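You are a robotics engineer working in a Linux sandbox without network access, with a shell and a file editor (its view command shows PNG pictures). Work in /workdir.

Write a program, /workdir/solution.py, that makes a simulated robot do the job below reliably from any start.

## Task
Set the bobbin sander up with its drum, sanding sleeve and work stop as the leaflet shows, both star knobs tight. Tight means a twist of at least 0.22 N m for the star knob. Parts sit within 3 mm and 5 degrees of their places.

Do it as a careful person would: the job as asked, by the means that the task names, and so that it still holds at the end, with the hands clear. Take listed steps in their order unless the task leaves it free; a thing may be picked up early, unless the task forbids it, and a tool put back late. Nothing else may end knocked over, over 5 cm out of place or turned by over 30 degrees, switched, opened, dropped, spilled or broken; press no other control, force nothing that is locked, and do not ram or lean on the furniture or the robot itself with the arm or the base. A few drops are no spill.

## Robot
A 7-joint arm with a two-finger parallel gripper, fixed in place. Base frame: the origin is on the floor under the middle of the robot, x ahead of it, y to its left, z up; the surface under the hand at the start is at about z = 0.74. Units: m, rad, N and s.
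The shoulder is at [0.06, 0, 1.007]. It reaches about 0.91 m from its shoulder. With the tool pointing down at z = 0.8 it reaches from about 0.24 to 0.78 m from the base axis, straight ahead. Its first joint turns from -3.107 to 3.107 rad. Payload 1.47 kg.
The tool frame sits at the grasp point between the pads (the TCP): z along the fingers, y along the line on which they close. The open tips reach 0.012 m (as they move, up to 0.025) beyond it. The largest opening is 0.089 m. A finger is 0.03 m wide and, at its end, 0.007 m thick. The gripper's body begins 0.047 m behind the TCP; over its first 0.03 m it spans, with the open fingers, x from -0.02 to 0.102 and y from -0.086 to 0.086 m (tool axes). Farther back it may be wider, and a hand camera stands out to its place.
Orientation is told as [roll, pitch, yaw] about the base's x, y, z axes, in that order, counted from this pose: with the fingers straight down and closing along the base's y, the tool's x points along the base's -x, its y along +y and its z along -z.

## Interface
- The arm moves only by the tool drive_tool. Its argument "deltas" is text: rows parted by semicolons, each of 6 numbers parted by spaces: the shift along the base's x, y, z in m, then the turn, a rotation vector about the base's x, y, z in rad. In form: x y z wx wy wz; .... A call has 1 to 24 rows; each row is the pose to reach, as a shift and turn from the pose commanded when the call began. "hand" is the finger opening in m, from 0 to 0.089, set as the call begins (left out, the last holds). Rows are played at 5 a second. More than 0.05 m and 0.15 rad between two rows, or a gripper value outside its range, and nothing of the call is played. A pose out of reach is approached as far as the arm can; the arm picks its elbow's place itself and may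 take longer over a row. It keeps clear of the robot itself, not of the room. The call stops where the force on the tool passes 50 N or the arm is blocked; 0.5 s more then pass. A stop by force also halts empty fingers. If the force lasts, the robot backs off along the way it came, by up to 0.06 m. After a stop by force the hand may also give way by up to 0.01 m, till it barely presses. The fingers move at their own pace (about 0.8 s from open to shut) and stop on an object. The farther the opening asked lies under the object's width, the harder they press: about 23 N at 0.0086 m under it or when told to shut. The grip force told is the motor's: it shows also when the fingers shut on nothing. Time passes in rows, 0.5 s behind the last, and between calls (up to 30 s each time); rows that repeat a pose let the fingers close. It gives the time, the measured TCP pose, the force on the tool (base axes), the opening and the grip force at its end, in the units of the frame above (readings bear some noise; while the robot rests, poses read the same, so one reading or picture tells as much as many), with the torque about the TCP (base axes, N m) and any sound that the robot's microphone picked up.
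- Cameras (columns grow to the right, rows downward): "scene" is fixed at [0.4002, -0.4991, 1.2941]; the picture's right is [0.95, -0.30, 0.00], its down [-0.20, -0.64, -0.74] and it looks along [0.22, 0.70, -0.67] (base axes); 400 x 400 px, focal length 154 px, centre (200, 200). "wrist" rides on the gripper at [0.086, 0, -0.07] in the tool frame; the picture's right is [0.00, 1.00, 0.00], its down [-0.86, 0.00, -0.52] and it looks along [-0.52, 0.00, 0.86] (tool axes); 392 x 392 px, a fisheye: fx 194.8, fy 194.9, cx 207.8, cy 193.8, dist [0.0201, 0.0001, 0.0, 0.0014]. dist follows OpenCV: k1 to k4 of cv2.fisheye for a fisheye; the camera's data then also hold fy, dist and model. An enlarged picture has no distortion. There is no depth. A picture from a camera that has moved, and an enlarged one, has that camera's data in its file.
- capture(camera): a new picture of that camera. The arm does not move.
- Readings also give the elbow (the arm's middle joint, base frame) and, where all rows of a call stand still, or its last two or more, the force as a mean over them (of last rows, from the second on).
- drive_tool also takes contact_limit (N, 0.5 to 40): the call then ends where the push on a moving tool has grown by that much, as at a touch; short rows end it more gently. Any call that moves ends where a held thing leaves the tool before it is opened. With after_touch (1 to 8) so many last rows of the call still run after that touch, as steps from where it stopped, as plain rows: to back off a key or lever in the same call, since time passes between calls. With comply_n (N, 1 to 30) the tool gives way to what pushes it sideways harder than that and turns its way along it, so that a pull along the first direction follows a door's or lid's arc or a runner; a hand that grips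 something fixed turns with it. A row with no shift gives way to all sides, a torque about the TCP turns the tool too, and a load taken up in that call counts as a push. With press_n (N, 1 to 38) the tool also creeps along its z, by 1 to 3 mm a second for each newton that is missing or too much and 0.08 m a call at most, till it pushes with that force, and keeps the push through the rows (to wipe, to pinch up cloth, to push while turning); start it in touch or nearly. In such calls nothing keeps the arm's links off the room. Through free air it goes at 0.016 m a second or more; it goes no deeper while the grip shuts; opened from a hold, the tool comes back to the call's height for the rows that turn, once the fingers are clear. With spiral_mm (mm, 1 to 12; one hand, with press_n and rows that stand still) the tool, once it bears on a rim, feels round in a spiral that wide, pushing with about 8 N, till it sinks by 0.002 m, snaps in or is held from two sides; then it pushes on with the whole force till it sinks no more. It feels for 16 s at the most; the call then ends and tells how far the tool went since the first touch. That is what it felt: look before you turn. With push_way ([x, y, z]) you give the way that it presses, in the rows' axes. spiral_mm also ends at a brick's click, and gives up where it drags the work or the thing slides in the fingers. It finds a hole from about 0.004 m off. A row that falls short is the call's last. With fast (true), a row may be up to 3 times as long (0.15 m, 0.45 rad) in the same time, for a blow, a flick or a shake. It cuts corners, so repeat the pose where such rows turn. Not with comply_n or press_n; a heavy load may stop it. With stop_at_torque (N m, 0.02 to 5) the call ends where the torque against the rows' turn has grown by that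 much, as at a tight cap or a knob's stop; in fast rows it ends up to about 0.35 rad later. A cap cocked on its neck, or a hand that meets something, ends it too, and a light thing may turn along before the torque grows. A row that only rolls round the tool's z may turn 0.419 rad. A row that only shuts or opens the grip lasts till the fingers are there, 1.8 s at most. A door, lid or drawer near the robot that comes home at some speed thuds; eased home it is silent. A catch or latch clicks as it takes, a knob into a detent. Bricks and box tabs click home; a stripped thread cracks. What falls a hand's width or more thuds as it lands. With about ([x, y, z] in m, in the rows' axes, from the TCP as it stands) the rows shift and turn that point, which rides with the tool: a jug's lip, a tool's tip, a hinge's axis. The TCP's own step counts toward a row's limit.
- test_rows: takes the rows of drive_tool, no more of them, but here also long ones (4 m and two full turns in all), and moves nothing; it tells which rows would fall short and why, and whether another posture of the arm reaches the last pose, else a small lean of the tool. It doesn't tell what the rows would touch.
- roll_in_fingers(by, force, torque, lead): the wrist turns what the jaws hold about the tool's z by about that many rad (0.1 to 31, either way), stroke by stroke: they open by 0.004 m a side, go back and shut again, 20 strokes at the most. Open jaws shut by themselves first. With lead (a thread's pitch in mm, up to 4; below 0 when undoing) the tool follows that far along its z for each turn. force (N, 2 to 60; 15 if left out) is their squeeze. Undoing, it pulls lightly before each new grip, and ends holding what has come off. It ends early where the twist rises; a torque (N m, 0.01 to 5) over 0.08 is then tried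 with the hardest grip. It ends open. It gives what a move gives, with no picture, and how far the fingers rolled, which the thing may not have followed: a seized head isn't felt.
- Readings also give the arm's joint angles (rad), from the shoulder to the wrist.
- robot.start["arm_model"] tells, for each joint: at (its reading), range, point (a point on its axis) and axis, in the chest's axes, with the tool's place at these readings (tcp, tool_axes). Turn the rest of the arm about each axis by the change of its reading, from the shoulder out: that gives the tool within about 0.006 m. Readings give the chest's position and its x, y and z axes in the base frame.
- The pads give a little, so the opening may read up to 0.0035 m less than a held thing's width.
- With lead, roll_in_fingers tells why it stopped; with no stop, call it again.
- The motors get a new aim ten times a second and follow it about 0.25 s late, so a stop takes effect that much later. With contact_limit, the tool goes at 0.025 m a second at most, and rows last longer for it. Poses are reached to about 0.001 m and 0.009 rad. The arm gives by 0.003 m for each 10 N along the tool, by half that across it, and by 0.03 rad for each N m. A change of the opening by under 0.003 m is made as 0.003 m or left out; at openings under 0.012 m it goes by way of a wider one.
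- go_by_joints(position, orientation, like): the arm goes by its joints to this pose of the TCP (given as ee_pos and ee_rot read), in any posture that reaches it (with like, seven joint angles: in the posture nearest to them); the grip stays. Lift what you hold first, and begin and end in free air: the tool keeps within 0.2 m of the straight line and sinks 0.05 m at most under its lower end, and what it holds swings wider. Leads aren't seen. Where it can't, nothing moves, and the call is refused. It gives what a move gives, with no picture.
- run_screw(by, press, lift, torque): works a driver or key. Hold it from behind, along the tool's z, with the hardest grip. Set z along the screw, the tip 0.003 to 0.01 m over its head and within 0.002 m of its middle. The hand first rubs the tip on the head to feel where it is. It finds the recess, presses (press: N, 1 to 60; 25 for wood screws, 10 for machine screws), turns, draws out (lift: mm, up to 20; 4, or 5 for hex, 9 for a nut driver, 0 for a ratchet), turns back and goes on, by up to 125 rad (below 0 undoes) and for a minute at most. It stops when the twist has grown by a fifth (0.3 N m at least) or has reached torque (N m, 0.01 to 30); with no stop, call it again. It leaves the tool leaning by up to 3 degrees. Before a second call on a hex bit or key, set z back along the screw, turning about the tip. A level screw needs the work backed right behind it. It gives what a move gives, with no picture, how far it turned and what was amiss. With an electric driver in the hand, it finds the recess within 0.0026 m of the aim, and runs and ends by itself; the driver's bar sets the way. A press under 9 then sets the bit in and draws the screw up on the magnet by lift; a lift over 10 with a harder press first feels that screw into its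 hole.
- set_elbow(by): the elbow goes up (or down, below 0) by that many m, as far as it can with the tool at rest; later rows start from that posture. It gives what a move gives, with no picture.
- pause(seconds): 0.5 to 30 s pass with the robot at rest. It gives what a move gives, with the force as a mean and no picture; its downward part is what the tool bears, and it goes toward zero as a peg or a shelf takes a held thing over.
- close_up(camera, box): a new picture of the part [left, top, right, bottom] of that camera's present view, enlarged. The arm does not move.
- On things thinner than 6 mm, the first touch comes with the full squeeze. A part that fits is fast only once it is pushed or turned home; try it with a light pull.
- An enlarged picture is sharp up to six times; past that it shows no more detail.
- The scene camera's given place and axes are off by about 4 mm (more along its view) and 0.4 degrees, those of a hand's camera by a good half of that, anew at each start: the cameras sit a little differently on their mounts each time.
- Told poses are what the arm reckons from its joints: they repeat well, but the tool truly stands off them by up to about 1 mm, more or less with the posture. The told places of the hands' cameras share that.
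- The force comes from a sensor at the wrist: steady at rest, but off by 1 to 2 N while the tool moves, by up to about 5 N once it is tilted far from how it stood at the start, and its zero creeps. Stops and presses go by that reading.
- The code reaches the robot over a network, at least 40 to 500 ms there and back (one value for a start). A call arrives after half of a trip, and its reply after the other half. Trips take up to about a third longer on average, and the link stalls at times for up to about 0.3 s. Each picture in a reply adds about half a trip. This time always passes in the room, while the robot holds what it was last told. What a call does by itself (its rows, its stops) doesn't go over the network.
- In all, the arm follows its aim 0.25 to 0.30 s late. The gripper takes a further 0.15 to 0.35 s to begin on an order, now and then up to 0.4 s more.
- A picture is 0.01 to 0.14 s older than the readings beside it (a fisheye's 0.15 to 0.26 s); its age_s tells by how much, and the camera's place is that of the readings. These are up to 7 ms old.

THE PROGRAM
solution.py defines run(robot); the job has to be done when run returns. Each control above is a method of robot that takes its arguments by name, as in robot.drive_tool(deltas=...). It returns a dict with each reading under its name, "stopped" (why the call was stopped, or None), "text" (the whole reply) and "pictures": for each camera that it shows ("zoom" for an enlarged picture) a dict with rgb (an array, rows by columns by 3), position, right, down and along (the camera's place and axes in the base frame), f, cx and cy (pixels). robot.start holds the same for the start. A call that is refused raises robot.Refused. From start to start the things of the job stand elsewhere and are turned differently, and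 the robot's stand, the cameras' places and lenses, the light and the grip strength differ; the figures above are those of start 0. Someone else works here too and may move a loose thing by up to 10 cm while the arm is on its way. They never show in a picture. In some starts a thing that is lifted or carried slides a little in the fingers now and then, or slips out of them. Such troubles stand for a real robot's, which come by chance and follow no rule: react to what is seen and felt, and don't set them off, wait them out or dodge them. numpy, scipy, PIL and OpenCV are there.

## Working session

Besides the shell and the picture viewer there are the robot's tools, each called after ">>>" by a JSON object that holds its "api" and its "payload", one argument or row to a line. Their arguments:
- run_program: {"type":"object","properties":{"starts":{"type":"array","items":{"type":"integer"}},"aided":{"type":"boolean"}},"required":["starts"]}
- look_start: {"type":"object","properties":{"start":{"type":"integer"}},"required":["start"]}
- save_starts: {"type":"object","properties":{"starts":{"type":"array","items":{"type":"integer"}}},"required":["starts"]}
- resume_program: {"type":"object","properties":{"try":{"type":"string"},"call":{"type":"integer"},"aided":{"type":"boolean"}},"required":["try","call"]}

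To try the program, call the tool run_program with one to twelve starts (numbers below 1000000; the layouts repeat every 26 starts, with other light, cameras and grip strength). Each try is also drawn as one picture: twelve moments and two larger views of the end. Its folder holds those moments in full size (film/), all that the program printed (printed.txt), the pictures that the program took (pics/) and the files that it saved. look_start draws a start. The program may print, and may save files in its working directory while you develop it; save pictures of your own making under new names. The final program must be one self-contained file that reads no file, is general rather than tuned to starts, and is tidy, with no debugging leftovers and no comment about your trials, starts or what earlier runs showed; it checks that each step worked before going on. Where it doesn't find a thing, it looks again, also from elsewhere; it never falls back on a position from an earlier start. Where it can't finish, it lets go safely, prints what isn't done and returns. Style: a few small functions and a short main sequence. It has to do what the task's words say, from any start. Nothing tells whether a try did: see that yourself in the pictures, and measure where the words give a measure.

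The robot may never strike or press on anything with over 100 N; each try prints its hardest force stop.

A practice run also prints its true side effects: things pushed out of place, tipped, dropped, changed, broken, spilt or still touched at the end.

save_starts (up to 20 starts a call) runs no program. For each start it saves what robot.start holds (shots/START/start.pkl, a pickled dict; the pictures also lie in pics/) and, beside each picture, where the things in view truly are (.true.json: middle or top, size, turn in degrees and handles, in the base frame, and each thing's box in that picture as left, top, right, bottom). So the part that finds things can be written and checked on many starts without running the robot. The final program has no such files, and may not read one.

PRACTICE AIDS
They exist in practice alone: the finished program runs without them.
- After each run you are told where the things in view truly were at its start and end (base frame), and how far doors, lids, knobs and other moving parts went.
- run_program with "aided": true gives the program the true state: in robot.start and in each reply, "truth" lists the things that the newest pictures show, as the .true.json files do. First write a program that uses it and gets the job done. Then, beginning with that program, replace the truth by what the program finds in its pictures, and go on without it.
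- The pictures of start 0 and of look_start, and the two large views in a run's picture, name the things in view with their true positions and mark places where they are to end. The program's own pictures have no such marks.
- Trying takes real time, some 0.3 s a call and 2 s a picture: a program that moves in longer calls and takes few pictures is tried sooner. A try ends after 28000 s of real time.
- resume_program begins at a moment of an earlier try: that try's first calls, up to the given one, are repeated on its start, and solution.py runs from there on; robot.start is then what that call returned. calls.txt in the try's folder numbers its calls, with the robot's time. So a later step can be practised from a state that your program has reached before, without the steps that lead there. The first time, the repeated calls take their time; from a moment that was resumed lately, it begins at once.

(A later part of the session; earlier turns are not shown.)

```bash
cd /workdir; cat dev/dbg.py; cat dev/tl.py; cat dev/pics.py; cat /tmp/wtest.py; for s in 22 23 24 26 27; do echo == $s; grep -n "DROP work" -A14 runs/054_start$s/log.txt | cut -c1-170; done
```

```text
import pickle as _pickle
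np.set_printoptions(precision=4,suppress=True,linewidth=200)
_log=open('log.txt','w')
def L(*a):
    print(*a,file=_log,flush=True)
_TN={'washer':'drum washer'}
_ST={'truth':[],'n':0}
def D(tag,part,pose,quality,expected=None,look=None):
    if look is not None: look.look()
    ts=[t for t in _ST['truth'] or [] if t['name']==_TN.get(part.name,part.name)]
    t=min(ts,key=lambda t:np.linalg.norm(t['centre']-pose[:3,3])) if ts else None
    s=f"    {tag} {part.name} @{_ST['n']} {pose[:3,3]} q={quality:.2f} tilt={np.round(np.degrees(pose[:2,2]),1)}"
    if expected is not None: s+=f" off={np.round(apply(inverse(expected),pose[:3,3])*1000,1)} rot={np.round(np.degrees(Rotation.from_matrix(expected[:3,:3].T@pose[:3,:3]).as_rotvec()),1)}"
    if t: s+=f" | true {t['centre']} tilt {t['tilt']} yaw {t['yaw']} err={np.round((pose[:3,3]-t['centre'])*1000,1)}"
    L(s)
    _pickle.dump(dict(tag=tag,part=part.name,pose=pose,quality=quality,expected=expected,true=t),open('note%03d_%s.pkl'%(_ST['n'],tag),'wb'))
def T(arm):
    load,arm.load=arm.load,None
    arm.rest(); r=arm.robot.capture(camera='scene'); arm.look(); arm.load=load
    for t in (r.get('truth') or [])+(_ST['truth'] or []):
        if t['name'] not in('leaflet','parts board') and (t['tilt']>2 or np.linalg.norm(t['centre'][:2]-arm.position[:2])<0.1): L('    NOTE',t['name'],t['centre'],'tilt',t['tilt'])
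def keep(arm,bench):
    _pickle.dump(dict(S=bench.sander,errors=arm.errors,model=arm.robot.start['arm_model'],table=bench.table,leaflet=bench.leaflet,top=bench.top.astype(bool),board=bench.board),open('data.pkl','wb'))
    L('S',bench.sander[:3,3],np.degrees(np.arctan2(bench.sander[1,0],bench.sander[0,0])),'errors',np.round(arm.errors*1000,1),'board',None if bench.board is None else bench.board[:2,3])
class Spy:
    def __init__(s,robot): s.r=robot; s.start=robot.start; s.Refused=robot.Refused; s.n=0; s.last=robot.start
    def __getattr__(s,name):
        def f(**k):
            s.n+=1; _ST['n']=s.n
            try: r=getattr(s.r,name)(**k)
            except s.Refused as e:
                L(f"  #{s.n} {name} REFUSED {e}"); raise
            if 'ee_pos' in r:
                s.last=r
                kk={a:(round(b,4) if isinstance(b,float) else b) for a,b in k.items() if a not in('deltas','like','orientation','position')}
                if 'deltas' in k: kk['n']=k['deltas'].count(';')+1
                extra=[l for l in r['text'].split('\n') if not l.startswith(('t:','ee_','wrist_f','ft_t','grip_','joint','elbow','chest'))]
                extra=' '.join(extra).replace('the force on the tool changed by as much as was asked; the commanded pose now lies on the row\'s line, as far along as the tool got','CONTACT')
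                L(f"  #{s.n} {name[:5]} {kk} t={r['t']} p={r['ee_pos']} r={r['ee_rot']} F={r['wrist_force']} T={r['ft_torque']} w={r['grip_width']} g={r['grip_force']} J={np.round(r['joint angles'],1).tolist()}",extra)
            elif r.get('pictures'):
                l=s.last
                if name=='capture': _ST['truth']=r.get('truth')
                p=dict(list(r['pictures'].values())[0]); p['rgb']=cv2.imencode('.png',p['rgb'])[1]
                _pickle.dump(dict(reading={a:b for a,b in l.items() if a!='pictures'},truth=r.get('truth'),pic=p,camera=k['camera']),open('pic%03d.pkl'%s.n,'wb'))
                L(f"  #{s.n} {name}")
            return r
        return f
import pickle,glob,json,os,re,time
from PIL import Image, ImageDraw
_src=''.join(open('/workdir/dev/'+f).read() for f in sorted(os.listdir('/workdir/dev')) if re.match(r'[a-y]_.*\.py$',f))
exec(compile(_src,'src','exec'))
np.set_printoptions(precision=2,suppress=True,linewidth=200)
CAMT=None
def loadpic(f):
    p=json.load(open(f[:-4]+'.json')); p['rgb']=np.array(Image.open(f).convert('RGB')); return p
def runviews(d):
    """views of a run in order, with readings and truth"""
    fs=[f for f in sorted(glob.glob(d+'/pics/*.png'),key=lambda f:int(os.path.basename(f).split('_')[0])) if not os.path.basename(f).startswith('000')]
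    ps=sorted(glob.glob(d+'/pic*.pkl'),key=lambda f:int(re.findall(r'(\d+)\.pkl',f)[0])); data=pickle.load(open(d+'/data.pkl','rb')); out={}
    assert len(fs)==len(ps),(len(fs),len(ps))
    for f,p in zip(fs,ps):
        q=pickle.load(open(p,'rb')); r=q['reading']
        H=frame(r['ee_pos'],Rotation.from_euler('xyz',r['ee_rot']).as_matrix()@DOWN)
        v=View(loadpic(f),data['mount'],H,r['grip_width']); v.truth=q['truth']; v.file=f; v.call=int(re.findall(r'(\d+)\.pkl',p)[0])
        out[int(os.path.basename(f).split('_')[0])]=v
    return out,data
NAMES={'drum washer':WASHER,'throat ring':RING,'rubber drum':DRUM,'sanding sleeve':SLEEVE,'star knob':KNOB,'work stop':STOP}
def tpose(t): return frame(t['centre'],np.radians(t['yaw']+(90 if t['name']=='work stop' else 0))*UP)
def draw(v,items,k=2,text=''):
    im=Image.fromarray(v.rgb.astype(np.uint8)).resize((len(v.rgb)*k,)*2,Image.BICUBIC); D=ImageDraw.Draw(im)
    for part,pose,*c in items:
        p,n=contour(v,part,pose)
        for u in v.project(apply(pose,p))*k: D.rectangle([u[0]-.5,u[1]-.5,u[0]+.5,u[1]+.5],fill=c[0] if c else (0,255,0))
    D.text((2,2),text,fill=(255,255,0)); return im
def sheet(ims,cols,f='/tmp/a.png',size=None):
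    if size: ims=[i.resize((size,size),Image.LANCZOS) for i in ims]
    w=ims[0].size[0]; M=Image.new('RGB',(w*cols,w*((len(ims)+cols-1)//cols)))
    for i,im in enumerate(ims): M.paste(im,(i%cols*w,i//cols*w))
    M.save(f)
def tilt(T): return np.degrees(T[:2,2])
def hand_from(p):
    axes=np.array([p['right'],p['down'],p['along']]).T
    cam=frame([0.086,0,-0.07],Rotation.from_matrix(np.array([[0,1,0],[-0.857,0,-0.515],[-0.515,0,0.857]]).T).as_matrix())
    return frame(p['position'],Rotation.from_matrix(axes).as_matrix())@inverse(cam)
def views006(s):
    d=f'/workdir/runs/006_start{s}'; data=pickle.load(open(d+'/data.pkl','rb')); out=[]
    for f in sorted(glob.glob(d+'/pics/*_wrist.png'))[1:]:
        p=loadpic(f); v=View(p,data['mount'],hand_from(p),0.0887); v.file=f; out.append(v)
    return out,data

def heading(pose): return np.arctan2(-pose[0, 1], pose[1, 1])
def L(*a): pass
def D(*a,**k): pass
def load(d,n):
    """view number n of a run"""
    if not d.startswith('/'): d='/workdir/runs/'+d
    q=pickle.load(open(d+'/pic%03d.pkl'%n,'rb')); r=q['reading']; p=q['pic']; p['rgb']=cv2.imdecode(p['rgb'],1)
    data=pickle.load(open(d+'/data.pkl','rb')) if os.path.exists(d+'/data.pkl') else dict(mount=np.eye(4))
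    import types
    model=data.get('model') or pickle.load(open('/workdir/shots/0/start.pkl','rb'))['arm_model']
    arm=Arm(types.SimpleNamespace(start=dict(r,arm_model=model)))
    if q['camera']=='wrist': arm.errors=data['errors'] if 'errors' in data else np.r_[np.zeros(7),data['mount'][:3,3],Rotation.from_matrix(data['mount'][:3,:3]).as_rotvec()]
    v=View(p,arm); v.truth=q['truth']; v.data=data; v.reading=r
    return v
def bench_of(d):
    if not d.startswith('/'): d='/workdir/runs/'+d
    data=pickle.load(open(d+'/data.pkl','rb')); B=Bench.__new__(Bench)
    B.table,B.sander,B.top,B.leaflet,B.loose,B.fitted=data['table'],data['S'],data['top'].astype(np.float32),data['leaflet'],[],[]
    B.board,B.failed_grips=data.get('board'),[]
    return B
PARTS={p.name:p for p in LOOSE}
def final_view(run,n,B,errors,width=0.0887):
    """picture n of a run of the tidy program, with the camera's mount from `errors`"""
    import types
    f=glob.glob(f'/workdir/runs/{run}/pics/{n:03d}_*.png')[0]; p=loadpic(f)
    arm=types.SimpleNamespace(told=hand_from(p) if p.get('model') else hand_from(loadpic(glob.glob(f'/workdir/runs/{run}/pics/{n-1:03d}_*.png')[0])),motions=np.zeros((7,6)),width=width,errors=errors)
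    return View(p,arm)
import sys,glob
from PIL import Image, ImageDraw
d=sys.argv[1]; cols=int(sys.argv[2]); size=int(sys.argv[3]); ns=sys.argv[4:]
M=Image.new('RGB',(cols*size,(len(ns)+cols-1)//cols*size))
for i,n in enumerate(ns):
    dd,n=(n.split(':') if ':' in n else (d,n))
    f=glob.glob(f'/workdir/runs/{dd}/pics/{int(n):03d}_*.png')[0]
    im=Image.open(f).convert('RGB').resize((size,size),Image.LANCZOS); ImageDraw.Draw(im).text((2,2),n,fill=(255,255,0)); M.paste(im,(i%cols*size,i//cols*size))
M.save('/tmp/a.png')
import sys
src=open('/workdir/dev/tl.py').read().replace("/workdir/dev",sys.argv[1]); exec(src)
np.set_printoptions(precision=3,suppress=True)
LOG=[]
def L(*a): LOG.append(a)
LOOSE_ALL=LOOSE
res=dict(hit=0,miss=0,false=0,n=0)
for r in sys.argv[2:]:
    d='/workdir/runs/'+r; B=bench_of(r)
    for f in sorted(glob.glob(d+'/pic*.pkl')):
        n=int(re.findall(r'(\d+)\.pkl',f)[0])
        q=pickle.load(open(f,'rb'))
        if q['camera']!='wrist' or q['pic'].get('model')!='fisheye' or q['reading']['grip_width']<0.085 or n<28 or not q['truth']: continue
        v=load(r,n)
        B.fitted=[]; 
        last=-1
        for i,s in enumerate(STEPS):
            seat=B.sander@s.seat
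            if any(NAMES.get(t['name']) is s.part and np.linalg.norm(t['centre']-seat[:3,3])<0.011 for t in v.truth): last=i
        B.fitted=[Thing(s.part,B.sander@s.seat) for s in STEPS[:last+1]]
        if last>=4: continue
        got=[t for t in B.spot(v) if t.part is WASHER]
        true=[t for t in v.truth if t['name']=='drum washer']
        res['n']+=1
        for g in got:
            e=min([np.linalg.norm(g.pose[:3,3]-t['centre']) for t in true]+[9])
            if e>0.025: res['false']+=1; print('FALSE',r,n,g.pose[:3,3],'in sander',apply(inverse(B.sander),g.pose[:3,3]),last,[a[3:] for a in LOG if a[1]=='washer' and np.allclose(a[2],g.pose[:3,3])][-1:])
            else: res['hit']+=1
        for t in true:
            if in_sight(v,np.array(t['centre'])) and np.linalg.norm(np.array(t['centre'])[:2]-B.sander[:2,3])>0.02 and not any(np.linalg.norm(g.pose[:3,3]-t['centre'])<0.025 for g in got):
                res['miss']+=1; print('miss',r,n,t['centre'],t['tilt'],apply(inverse(B.sander),t['centre']))
        LOG.clear()
print(res)
== 22
833:    DROP work stop at [ 0.6395 -0.1619  0.808 ] of 0 24
834-  #550 drive {'hand': 0.046, 'n': 6} t=1110.8 p=[0.6354, -0.1631, 0.8294] r=[0.007, 0.698, -3.056] F=[0.1, 1.2, 0.1] T=[-0.14, 0.03, -0.08] w=0.0464 g=0.1 J=[-0.8, 0.
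835-TROUBLE the work stop was let go in practice
836-  #551 pause {'seconds': 0.5} t=1111.9 p=[0.6354, -0.1631, 0.8295] r=[0.007, 0.698, -3.056] F=[0.0, 1.2, -0.1] T=[-0.15, 0.0, -0.09] w=0.0464 g=0.1 J=[-0.8, 0.5, 0.7,
837-  #552 capture
838-  #553 pause {'seconds': 0.5} t=1113.0 p=[0.6354, -0.1631, 0.8295] r=[0.007, 0.698, -3.056] F=[0.1, 1.2, 0.0] T=[-0.14, 0.02, -0.09] w=0.0464 g=0.0 J=[-0.8, 0.5, 0.7,
839-  #554 capture
840-    NOTE work stop [0.641, -0.157, 0.759] tilt 90
841-    NOTE work stop [0.641, -0.157, 0.759] tilt 90
842-  #555 drive {'n': 2} t=1114.3 p=[0.6344, -0.1631, 0.8717] r=[0.005, 0.697, -3.058] F=[0.0, 1.0, -0.2] T=[-0.11, -0.02, -0.06] w=0.0464 g=0.0 J=[-0.7, 0.3, 0.5, 2.1, 
843-  #556 drive {'hand': 0.089, 'n': 12} t=1117.3 p=[0.4933, -0.1231, 1.1009] r=[0.002, 0.701, 2.869] F=[0.4, 1.2, 0.0] T=[-0.14, 0.04, -0.09] w=0.0888 g=0.0 J=[-0.8, -0
844-  #557 go_by {} t=1118.7 p=[0.4642, -0.1136, 1.0999] r=[0.003, 0.351, 2.866] F=[0.0, 0.4, 0.2] T=[-0.04, 0.03, 0.01] w=0.0888 g=0.0 J=[-0.3, -0.5, -0.0, 2.2, -0.0, 1.
845-  #558 drive {'hand': 0.089, 'n': 20} t=1123.4 p=[0.5561, 0.1585, 0.9405] r=[-0.007, 0.002, -2.831] F=[0.3, -0.2, 1.0] T=[0.04, 0.05, 0.03] w=0.0888 g=0.0 J=[0.0, 0.2
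846-  #559 drive {'hand': 0.089, 'n': 1} t=1124.2 p=[0.5553, 0.1592, 0.93] r=[0.0, -0.007, -2.831] F=[0.2, -0.2, 0.5] T=[0.03, 0.04, 0.03] w=0.0888 g=0.1 J=[0.1, 0.2, 0.3
847-  #560 pause {'seconds': 0.5} t=1125.2 p=[0.5554, 0.1591, 0.9303] r=[0.0, -0.005, -2.831] F=[0.1, -0.1, 0.3] T=[0.01, 0.03, 0.03] w=0.0888 g=0.0 J=[0.1, 0.2, 0.3, 1.9
== 23
758:    DROP work stop at [ 0.6547 -0.007   0.8827] of 14 29
759-  #507 drive {'hand': 0.0461, 'n': 6} t=1082.3 p=[0.6514, -0.007, 0.9045] r=[-0.004, 0.661, -3.124] F=[-0.1, 0.1, -0.5] T=[0.0, -0.07, 0.02] w=0.0464 g=0.1 J=[0.2, 0.
760-TROUBLE the work stop was let go in practice
761-  #508 pause {'seconds': 0.5} t=1083.5 p=[0.6514, -0.007, 0.9045] r=[-0.004, 0.661, -3.124] F=[-0.2, 0.1, -0.6] T=[0.0, -0.09, 0.01] w=0.0464 g=0.1 J=[0.2, 0.2, -0.1,
762-  #509 capture
763-  #510 pause {'seconds': 0.5} t=1085.0 p=[0.6514, -0.007, 0.9045] r=[-0.004, 0.661, -3.124] F=[-0.1, 0.0, -0.6] T=[0.01, -0.08, 0.02] w=0.0464 g=0.0 J=[0.2, 0.2, -0.1
764-  #511 capture
765-    NOTE drum washer [0.605, 0.061, 0.849] tilt 0
766-    NOTE throat ring [0.604, 0.06, 0.762] tilt 0
767-    NOTE sanding sleeve [0.605, 0.061, 0.801] tilt 0
768-    NOTE work stop [0.645, 0.008, 0.777] tilt 0
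769-    NOTE star knob [0.605, 0.06, 0.865] tilt 0
770-    NOTE star knob [0.374, -0.104, 0.756] tilt 62
771-    NOTE drum washer [0.605, 0.061, 0.849] tilt 0
772-    NOTE throat ring [0.604, 0.06, 0.762] tilt 0
== 24
671:    DROP work stop at [0.522  0.2895 0.8484] of 22 25
672-  #446 drive {'hand': 0.0461, 'n': 6} t=934.5 p=[0.5175, 0.2895, 0.8715] r=[0.003, 0.7, -3.062] F=[0.0, -0.5, 0.4] T=[0.06, 0.04, 0.05] w=0.0464 g=0.0 J=[0.2, 0.2, 0.
673-TROUBLE the work stop was let go in practice
674-  #447 pause {'seconds': 0.5} t=935.6 p=[0.5175, 0.2895, 0.8715] r=[0.003, 0.7, -3.062] F=[0.0, -0.6, 0.6] T=[0.07, 0.06, 0.06] w=0.0464 g=0.1 J=[0.2, 0.2, 0.4, 2.3, 
675-  #448 capture
676-  #449 pause {'seconds': 0.5} t=936.8 p=[0.5175, 0.2895, 0.8715] r=[0.003, 0.7, -3.062] F=[-0.1, -0.5, 0.5] T=[0.06, 0.03, 0.05] w=0.0464 g=0.0 J=[0.2, 0.2, 0.4, 2.3,
677-  #450 capture
678-    NOTE throat ring [0.555, 0.21, 0.762] tilt 0
679-    NOTE sanding sleeve [0.556, 0.21, 0.801] tilt 0
680-    NOTE work stop [0.525, 0.266, 0.777] tilt 0
681-    NOTE star knob [0.555, 0.21, 0.865] tilt 0
682-    NOTE drum washer [0.555, 0.21, 0.849] tilt 0
683-    NOTE throat ring [0.555, 0.21, 0.762] tilt 0
684-    NOTE sanding sleeve [0.556, 0.21, 0.801] tilt 0
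685-    NOTE work stop [0.525, 0.266, 0.777] tilt 0
== 26
977:    DROP work stop at [0.5546 0.2121 0.8583] of 32 34
978-  #639 drive {'hand': 0.0461, 'n': 6} t=1327.7 p=[0.5502, 0.2106, 0.8794] r=[-0.004, 0.7, 3.14] F=[0.6, -0.2, 0.0] T=[0.03, 0.05, 0.04] w=0.0464 g=0.2 J=[0.0, 0.1, 0.
979-TROUBLE the work stop was let go in practice
980-  #640 pause {'seconds': 0.5} t=1328.8 p=[0.5502, 0.2106, 0.8794] r=[-0.004, 0.7, 3.14] F=[0.6, -0.1, 0.2] T=[0.01, 0.07, 0.03] w=0.0464 g=0.1 J=[0.0, 0.1, 0.4, 2.3, 
981-  #641 capture
982-  #642 pause {'seconds': 0.5} t=1330.3 p=[0.5502, 0.2106, 0.8795] r=[-0.004, 0.7, 3.14] F=[0.5, -0.2, 0.1] T=[0.02, 0.05, 0.03] w=0.0464 g=0.0 J=[0.0, 0.1, 0.4, 2.3, 
983-  #643 capture
984-    NOTE work stop [0.584, 0.284, 0.772] tilt 169
985-    NOTE work stop [0.584, 0.284, 0.772] tilt 169
986-  #644 drive {'n': 1} t=1331.5 p=[0.5493, 0.2102, 0.91] r=[-0.003, 0.698, 3.14] F=[0.2, -0.3, -0.2] T=[0.03, -0.01, 0.05] w=0.0464 g=0.1 J=[-0.0, 0.1, 0.4, 2.3, -1.3,
987-  #645 drive {'hand': 0.089, 'n': 9} t=1334.0 p=[0.4736, 0.1777, 1.1006] r=[0.002, 0.703, -2.731] F=[0.8, 0.0, -0.5] T=[0.01, 0.04, 0.05] w=0.0888 g=0.0 J=[0.5, -0.6,
988-  #646 go_by {} t=1335.5 p=[0.4456, 0.167, 1.0996] r=[0.0, 0.354, -2.73] F=[0.6, -0.3, -0.1] T=[0.04, 0.06, 0.06] w=0.0888 g=0.0 J=[0.4, -0.5, 0.0, 2.2, 0.0, 1.0, -0.
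989-  #647 drive {'hand': 0.089, 'n': 10} t=1338.2 p=[0.555, 0.2101, 0.9306] r=[0.002, -0.009, -2.742] F=[0.7, -0.5, 0.3] T=[0.09, 0.09, 0.02] w=0.0888 g=0.1 J=[0.4, 0.3,
990-  #648 pause {'seconds': 0.5} t=1339.4 p=[0.5547, 0.21, 0.9311] r=[0.002, -0.007, -2.742] F=[1.0, -0.7, 0.0] T=[0.11, 0.17, 0.01] w=0.0888 g=0.0 J=[0.4, 0.3, 0.0, 1.8
991-  #649 pause {'seconds': 0.5} t=1340.5 p=[0.5547, 0.21, 0.931] r=[0.002, -0.007, -2.742] F=[0.9, -0.2, 0.2] T=[0.04, 0.14, 0.02] w=0.0888 g=0.0 J=[0.4, 0.3, 0.0, 1.8,
== 27
893:    DROP work stop at [0.4025 0.3468 0.8725] of 18 26
894-  #581 drive {'hand': 0.0461, 'n': 6} t=1349.5 p=[0.4021, 0.3461, 0.8947] r=[0.003, 0.529, -2.44] F=[-0.7, -0.3, 0.8] T=[0.02, -0.11, -0.04] w=0.0464 g=0.1 J=[2.5, 0.
895-TROUBLE the work stop was let go in practice
896-  #582 pause {'seconds': 0.5} t=1350.8 p=[0.4021, 0.3461, 0.8947] r=[0.003, 0.529, -2.44] F=[-0.7, -0.3, 0.9] T=[0.03, -0.1, -0.04] w=0.0464 g=0.0 J=[2.5, 0.4, -1.6, 
897-  #583 capture
898-  #584 pause {'seconds': 0.5} t=1352.8 p=[0.4021, 0.3461, 0.8947] r=[0.003, 0.529, -2.44] F=[-0.6, -0.3, 0.8] T=[0.02, -0.1, -0.04] w=0.0464 g=0.1 J=[2.5, 0.4, -1.6, 
899-  #585 capture
900-    NOTE work stop [0.358, 0.331, 0.759] tilt 90
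901-    NOTE star knob [0.683, 0.02, 0.753] tilt 180
902-    NOTE work stop [0.358, 0.331, 0.759] tilt 90
903-    NOTE star knob [0.683, 0.02, 0.753] tilt 180
904-  #586 drive {'n': 2} t=1354.8 p=[0.4016, 0.3453, 0.9462] r=[0.005, 0.529, -2.44] F=[-0.8, -0.3, 0.6] T=[0.04, -0.14, -0.03] w=0.0464 g=0.1 J=[2.7, 0.5, -1.9, 2.5, 0.
905-  #587 drive {'hand': 0.089, 'n': 9} t=1357.6 p=[0.3767, 0.3203, 1.1007] r=[0.0, 0.693, -2.349] F=[-0.6, -0.3, 0.8] T=[0.01, -0.1, -0.04] w=0.0887 g=0.1 J=[3.1, 0.8, 
906-  #588 go_by {} t=1362.6 p=[0.3547, 0.2986, 1.1005] r=[-0.002, 0.351, -2.353] F=[-0.7, -0.1, 0.6] T=[0.01, -0.14, -0.04] w=0.0887 g=0.0 J=[0.8, -0.5, 0.0, 2.2, 0.0, 1
907-  #589 drive {'hand': 0.089, 'n': 16} t=1366.8 p=[0.4204, 0.5067, 0.9316] r=[0.004, -0.002, -2.19] F=[-1.2, -0.1, 0.5] T=[0.05, -0.23, -0.02] w=0.0887 g=0.1 J=[0.9, 0
```

```bash
cd /workdir; cat dev/show.py; for s in 23 26; do echo == $s; awk '/DROP work/{f=1} f' runs/054_start$s/log.txt | grep -v "^  #" | grep -v NOTE | cut -c1-190 | head -50; done
```

```text
import sys
exec(open('/workdir/dev/tl.py').read())
d=sys.argv[1]; cols=int(sys.argv[2]); size=int(sys.argv[3]); ims=[]
for a in sys.argv[4:]:
    dd,n=(a.split(':') if ':' in a else (d,a)); n=int(n); v=load(dd,n); items=[]
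    for f in glob.glob('/workdir/runs/'+dd+'/note%03d_*.pkl'%n):
        q=pickle.load(open(f,'rb')); items.append((PARTS[q['part']],q['pose']))
    ims.append(draw(v,items,k=2,text=a))
sheet(ims,cols,size=size)
== 23
    DROP work stop at [ 0.6547 -0.007   0.8827] of 14 29
TROUBLE the work stop was let go in practice
    check work stop @517 [0.605  0.1591 0.7783] q=0.05 tilt=[-0. -0.] off=[-0.3 -0.5  1.1] rot=[ 0.  -0.  -0.7] | true [0.645, 0.008, 0.777] tilt 0 yaw 84.0 err=[-40.  151.1   1.3]
    colour 0.0
    check work stop @521 [0.6054 0.1603 0.7776] q=0.06 tilt=[-0. -0.] off=[-0.1 -0.2  0.3] rot=[ 0.  -0.   0.6] | true [0.645, 0.008, 0.777] tilt 0 yaw 84.0 err=[-39.6 152.3   0.6]
    colour 0.0
    spot star knob [0.6231 0.1281 0.7815] 0.45 0.53 0.51
    spot star knob [0.7088 0.0411 0.7815] 0.45 0.52 0.32
    spot star knob [ 0.3724 -0.1011  0.7535] 1.0 0.54 0.44
    spot star knob [ 0.3741 -0.1055  0.7555] 0.45 0.83 0.92
    spot star knob [ 0.3763 -0.1043  0.7582] -0.0 0.61 0.58
    spot star knob [ 0.3678 -0.0985  0.7535] -1.0 0.58 0.64
    spot work stop [0.6453 0.0075 0.777 ] 1.0 0.63 0.97
    spot star knob [ 0.3749 -0.1035  0.7535] 1.0 0.76 1.0
    hold work stop NONE
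    spot work stop [0.6444 0.0085 0.7767] 1.0 0.71 0.86
    spot star knob [0.6964 0.0416 0.7795] 1.0 0.51 0.34
    spot star knob [0.6995 0.0394 0.7815] 0.45 0.53 0.33
    spot star knob [0.6973 0.0411 0.7842] -0.0 0.55 0.38
    spot star knob [0.6979 0.0448 0.7795] -1.0 0.51 0.32
    spot star knob [ 0.7031 -0.0312  0.7842] -0.0 0.51 0.28
    close work stop @538 [0.6439 0.0083 0.7756] q=0.97 tilt=[-0.1  0. ] | true [0.645, 0.008, 0.777] tilt 0 yaw 84.0 err=[-1.1  0.3 -1.4]
    hold work stop NONE
    drag [ 0.5812 -0.003   0.8139  1.312   0.95    0.    ] [0.0078 0.029  0.    ]
TROUBLE the work stop had to be drawn clear
    check work stop @557 [0.6049 0.1593 0.7783] q=0.06 tilt=[-0. -0.] off=[-0.3 -0.4  1.3] rot=[ 0.  -0.  -0.4] | true [0.648, 0.011, 0.777] tilt 0 yaw 85.0 err=[-43.1 148.3   1.3]
    colour 0.0
    check work stop @562 [0.6053 0.1598 0.7784] q=0.06 tilt=[-0. -0.] off=[-0.2 -0.4  1.3] rot=[ 0. -0.  0.] | true [0.648, 0.011, 0.777] tilt 0 yaw 85.0 err=[-42.7 148.8   1.4]
    colour 0.0
    hold work stop NONE
    spot work stop [0.6473 0.0108 0.7769] 1.0 0.7 0.71
    spot star knob [0.6958 0.0435 0.7842] -0.0 0.51 0.42
    close work stop @567 [0.6468 0.0108 0.7755] q=0.96 tilt=[-0.2  0.1] | true [0.648, 0.011, 0.777] tilt 0 yaw 85.0 err=[-1.2 -0.2 -1.5]
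    hold work stop NONE
    drag [ 0.5869  0.0185  0.811  -0.2803  0.      0.    ] [0.0078 0.029  0.    ]
TROUBLE the work stop had to be drawn clear
    check work stop @583 [0.6049 0.1594 0.7779] q=0.05 tilt=[-0. -0.] off=[-0.3 -0.6  0.9] rot=[ 0.  -0.  -0.6] | true [0.649, 0.012, 0.777] tilt 0 yaw 86.0 err=[-44.1 147.4   0.9]
    colour 0.0
    check work stop @587 [0.6049 0.1597 0.7783] q=0.07 tilt=[ 0. -0.] off=[-0.2 -0.3  1.1] rot=[0.  0.  0.5] | true [0.649, 0.012, 0.777] tilt 0 yaw 86.0 err=[-44.1 147.7   1.3]
    colour 0.0
    hold work stop NONE
    spot work stop [0.6495 0.0112 0.777 ] 1.0 0.78 0.97
    spot star knob [0.7053 0.042  0.7815] 0.45 0.52 0.3
    spot star knob [0.706  0.0441 0.7842] -0.0 0.51 0.36
    close work stop @591 [0.6488 0.0109 0.7771] q=0.97 tilt=[-0.1  0. ] | true [0.649, 0.012, 0.777] tilt 0 yaw 86.0 err=[-0.2 -1.1  0.1]
    hold work stop NONE
    drag [ 0.5889  0.0185  0.8124 -0.2803  0.      0.    ] [0.0078 0.029  0.    ]
TROUBLE the work stop had to be drawn clear
    check work stop @605 [0.605  0.1592 0.7773] q=0.05 tilt=[-0. -0.] off=[-0.2 -0.5  0.3] rot=[ 0.  -0.  -0.8] | true [0.654, 0.016, 0.777] tilt 0 yaw 91.0 err=[-49.  143.2   0.3]
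    colour 0.0
== 26
    DROP work stop at [0.5546 0.2121 0.8583] of 32 34
TROUBLE the work stop was let go in practice
    check work stop @651 [0.554  0.2113 0.7786] q=0.04 tilt=[-0. -0.] off=[-0.3 -0.2  1. ] rot=[ 0. -0.  1.] | true [0.584, 0.284, 0.772] tilt 169 yaw 65.0 err=[-30.  -72.7   6.6]
    colour 0.0
    check work stop @655 [0.5547 0.2116 0.7782] q=0.07 tilt=[ 0. -0.] off=[ 0.1 -0.2  0.4] rot=[0.  0.  0.2] | true [0.584, 0.284, 0.772] tilt 169 yaw 65.0 err=[-29.3 -72.4   6.2]
    colour 0.0
    spot work stop [0.5886 0.2847 0.751 ] 1.0 0.56 0.45
    spot star knob [ 0.3847 -0.3198  0.7535] 1.0 0.9 1.0
    spot work stop [0.5939 0.2822 0.751 ] 1.0 0.57 0.67
    hold work stop NONE
    spot work stop [0.5851 0.2794 0.751 ] 1.0 0.54 0.43
    spot star knob [0.6191 0.2988 0.7582] 0.0 0.55 0.39
    unseen work stop @670 [0.5921 0.2762 0.751 ] q=0.34 tilt=[ 0. -0.] | true [0.584, 0.284, 0.772] tilt 169 yaw 65.0 err=[  8.1  -7.8 -21. ]
    spot star knob [ 0.3846 -0.3198  0.7535] 1.0 0.89 1.0
    spot work stop [0.5949 0.2824 0.751 ] 1.0 0.57 0.65
    spot star knob [0.5444 0.2707 0.7582] 0.0 0.57 0.59
    hold work stop NONE
    spot work stop [0.5852 0.2793 0.751 ] 1.0 0.55 0.42
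    spot star knob [0.6201 0.299  0.7582] 0.0 0.6 0.44
    unseen work stop @684 [0.5938 0.2754 0.751 ] q=0.34 tilt=[0. 0.] | true [0.584, 0.284, 0.772] tilt 169 yaw 65.0 err=[  9.8  -8.6 -21. ]
    spot star knob [ 0.3854 -0.3194  0.7535] 1.0 0.89 1.0
    spot work stop [0.5939 0.2825 0.751 ] 1.0 0.57 0.66
    spot star knob [0.5438 0.2709 0.7582] 0.0 0.54 0.57
    hold work stop NONE
    spot work stop [0.585  0.2794 0.751 ] 1.0 0.56 0.44
    spot star knob [0.6201 0.3045 0.7582] 0.0 0.57 0.45
    unseen work stop @697 [0.5932 0.2757 0.751 ] q=0.34 tilt=[0. 0.] | true [0.584, 0.284, 0.772] tilt 169 yaw 65.0 err=[  9.2  -8.3 -21. ]
    spot star knob [ 0.3848 -0.3197  0.7535] 1.0 0.9 1.0
    spot work stop [0.5937 0.2825 0.751 ] 1.0 0.59 0.65
    hold work stop NONE
    spot work stop [0.5853 0.2793 0.751 ] 1.0 0.54 0.42
    spot star knob [0.6214 0.3041 0.7582] 0.0 0.57 0.43
    unseen work stop @710 [0.5895 0.2779 0.751 ] q=0.35 tilt=[ 0. -0.] | true [0.584, 0.284, 0.772] tilt 169 yaw 65.0 err=[  5.5  -6.1 -21. ]
    spot star knob [ 0.3846 -0.3199  0.7535] 1.0 0.86 1.0
    spot work stop [0.5947 0.2822 0.751 ] 1.0 0.59 0.64
    spot star knob [0.5443 0.2709 0.7582] 0.0 0.59 0.47
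    hold work stop NONE
    spot work stop [0.5854 0.2794 0.751 ] 1.0 0.55 0.44
    spot star knob [0.6232 0.2999 0.7582] 0.0 0.56 0.43
    unseen work stop @725 [0.594  0.2754 0.751 ] q=0.34 tilt=[0. 0.] | true [0.584, 0.284, 0.772] tilt 169 yaw 65.0 err=[ 10.   -8.6 -21. ]
    spot star knob [ 0.385  -0.3197  0.7535] 1.0 0.87 1.0
    spot work stop [0.5936 0.2829 0.751 ] 1.0 0.56 0.67
    spot star knob [0.5513 0.2706 0.7582] 0.0 0.52 0.48
    hold work stop NONE
    spot work stop [0.5852 0.2795 0.751 ] 1.0 0.54 0.43
    unseen work stop @740 [0.5887 0.2782 0.751 ] q=0.32 tilt=[ 0. -0.] | true [0.584, 0.284, 0.772] tilt 169 yaw 65.0 err=[  4.7  -5.8 -21. ]
TROUBLE the work stop is not seen clearly
    check work stop @748 [0.554  0.2112 0.7786] q=0.07 tilt=[-0. -0.] off=[-0.4 -0.4  1.3] rot=[ 0. -0. -0.] | true [0.584, 0.284, 0.772] tilt 169 yaw 65.0 err=[-30.  -72.8   6.6]
    colour 0.0
    check work stop @752 [0.5547 0.2117 0.7795] q=0.08 tilt=[ 0. -0.] off=[ 0.1 -0.4  1.3] rot=[0.  0.  0.4] | true [0.584, 0.284, 0.772] tilt 169 yaw 65.0 err=[-29.3 -72.3   7.5]
```

```bash
cd /workdir; python3 dev/show.py 054_start23 3 500 537 538 509 054_start26:669 054_start26:670 054_start26:641 054_start24:457 054_start24:471 054_start24:448
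```

```text
(no output)
```

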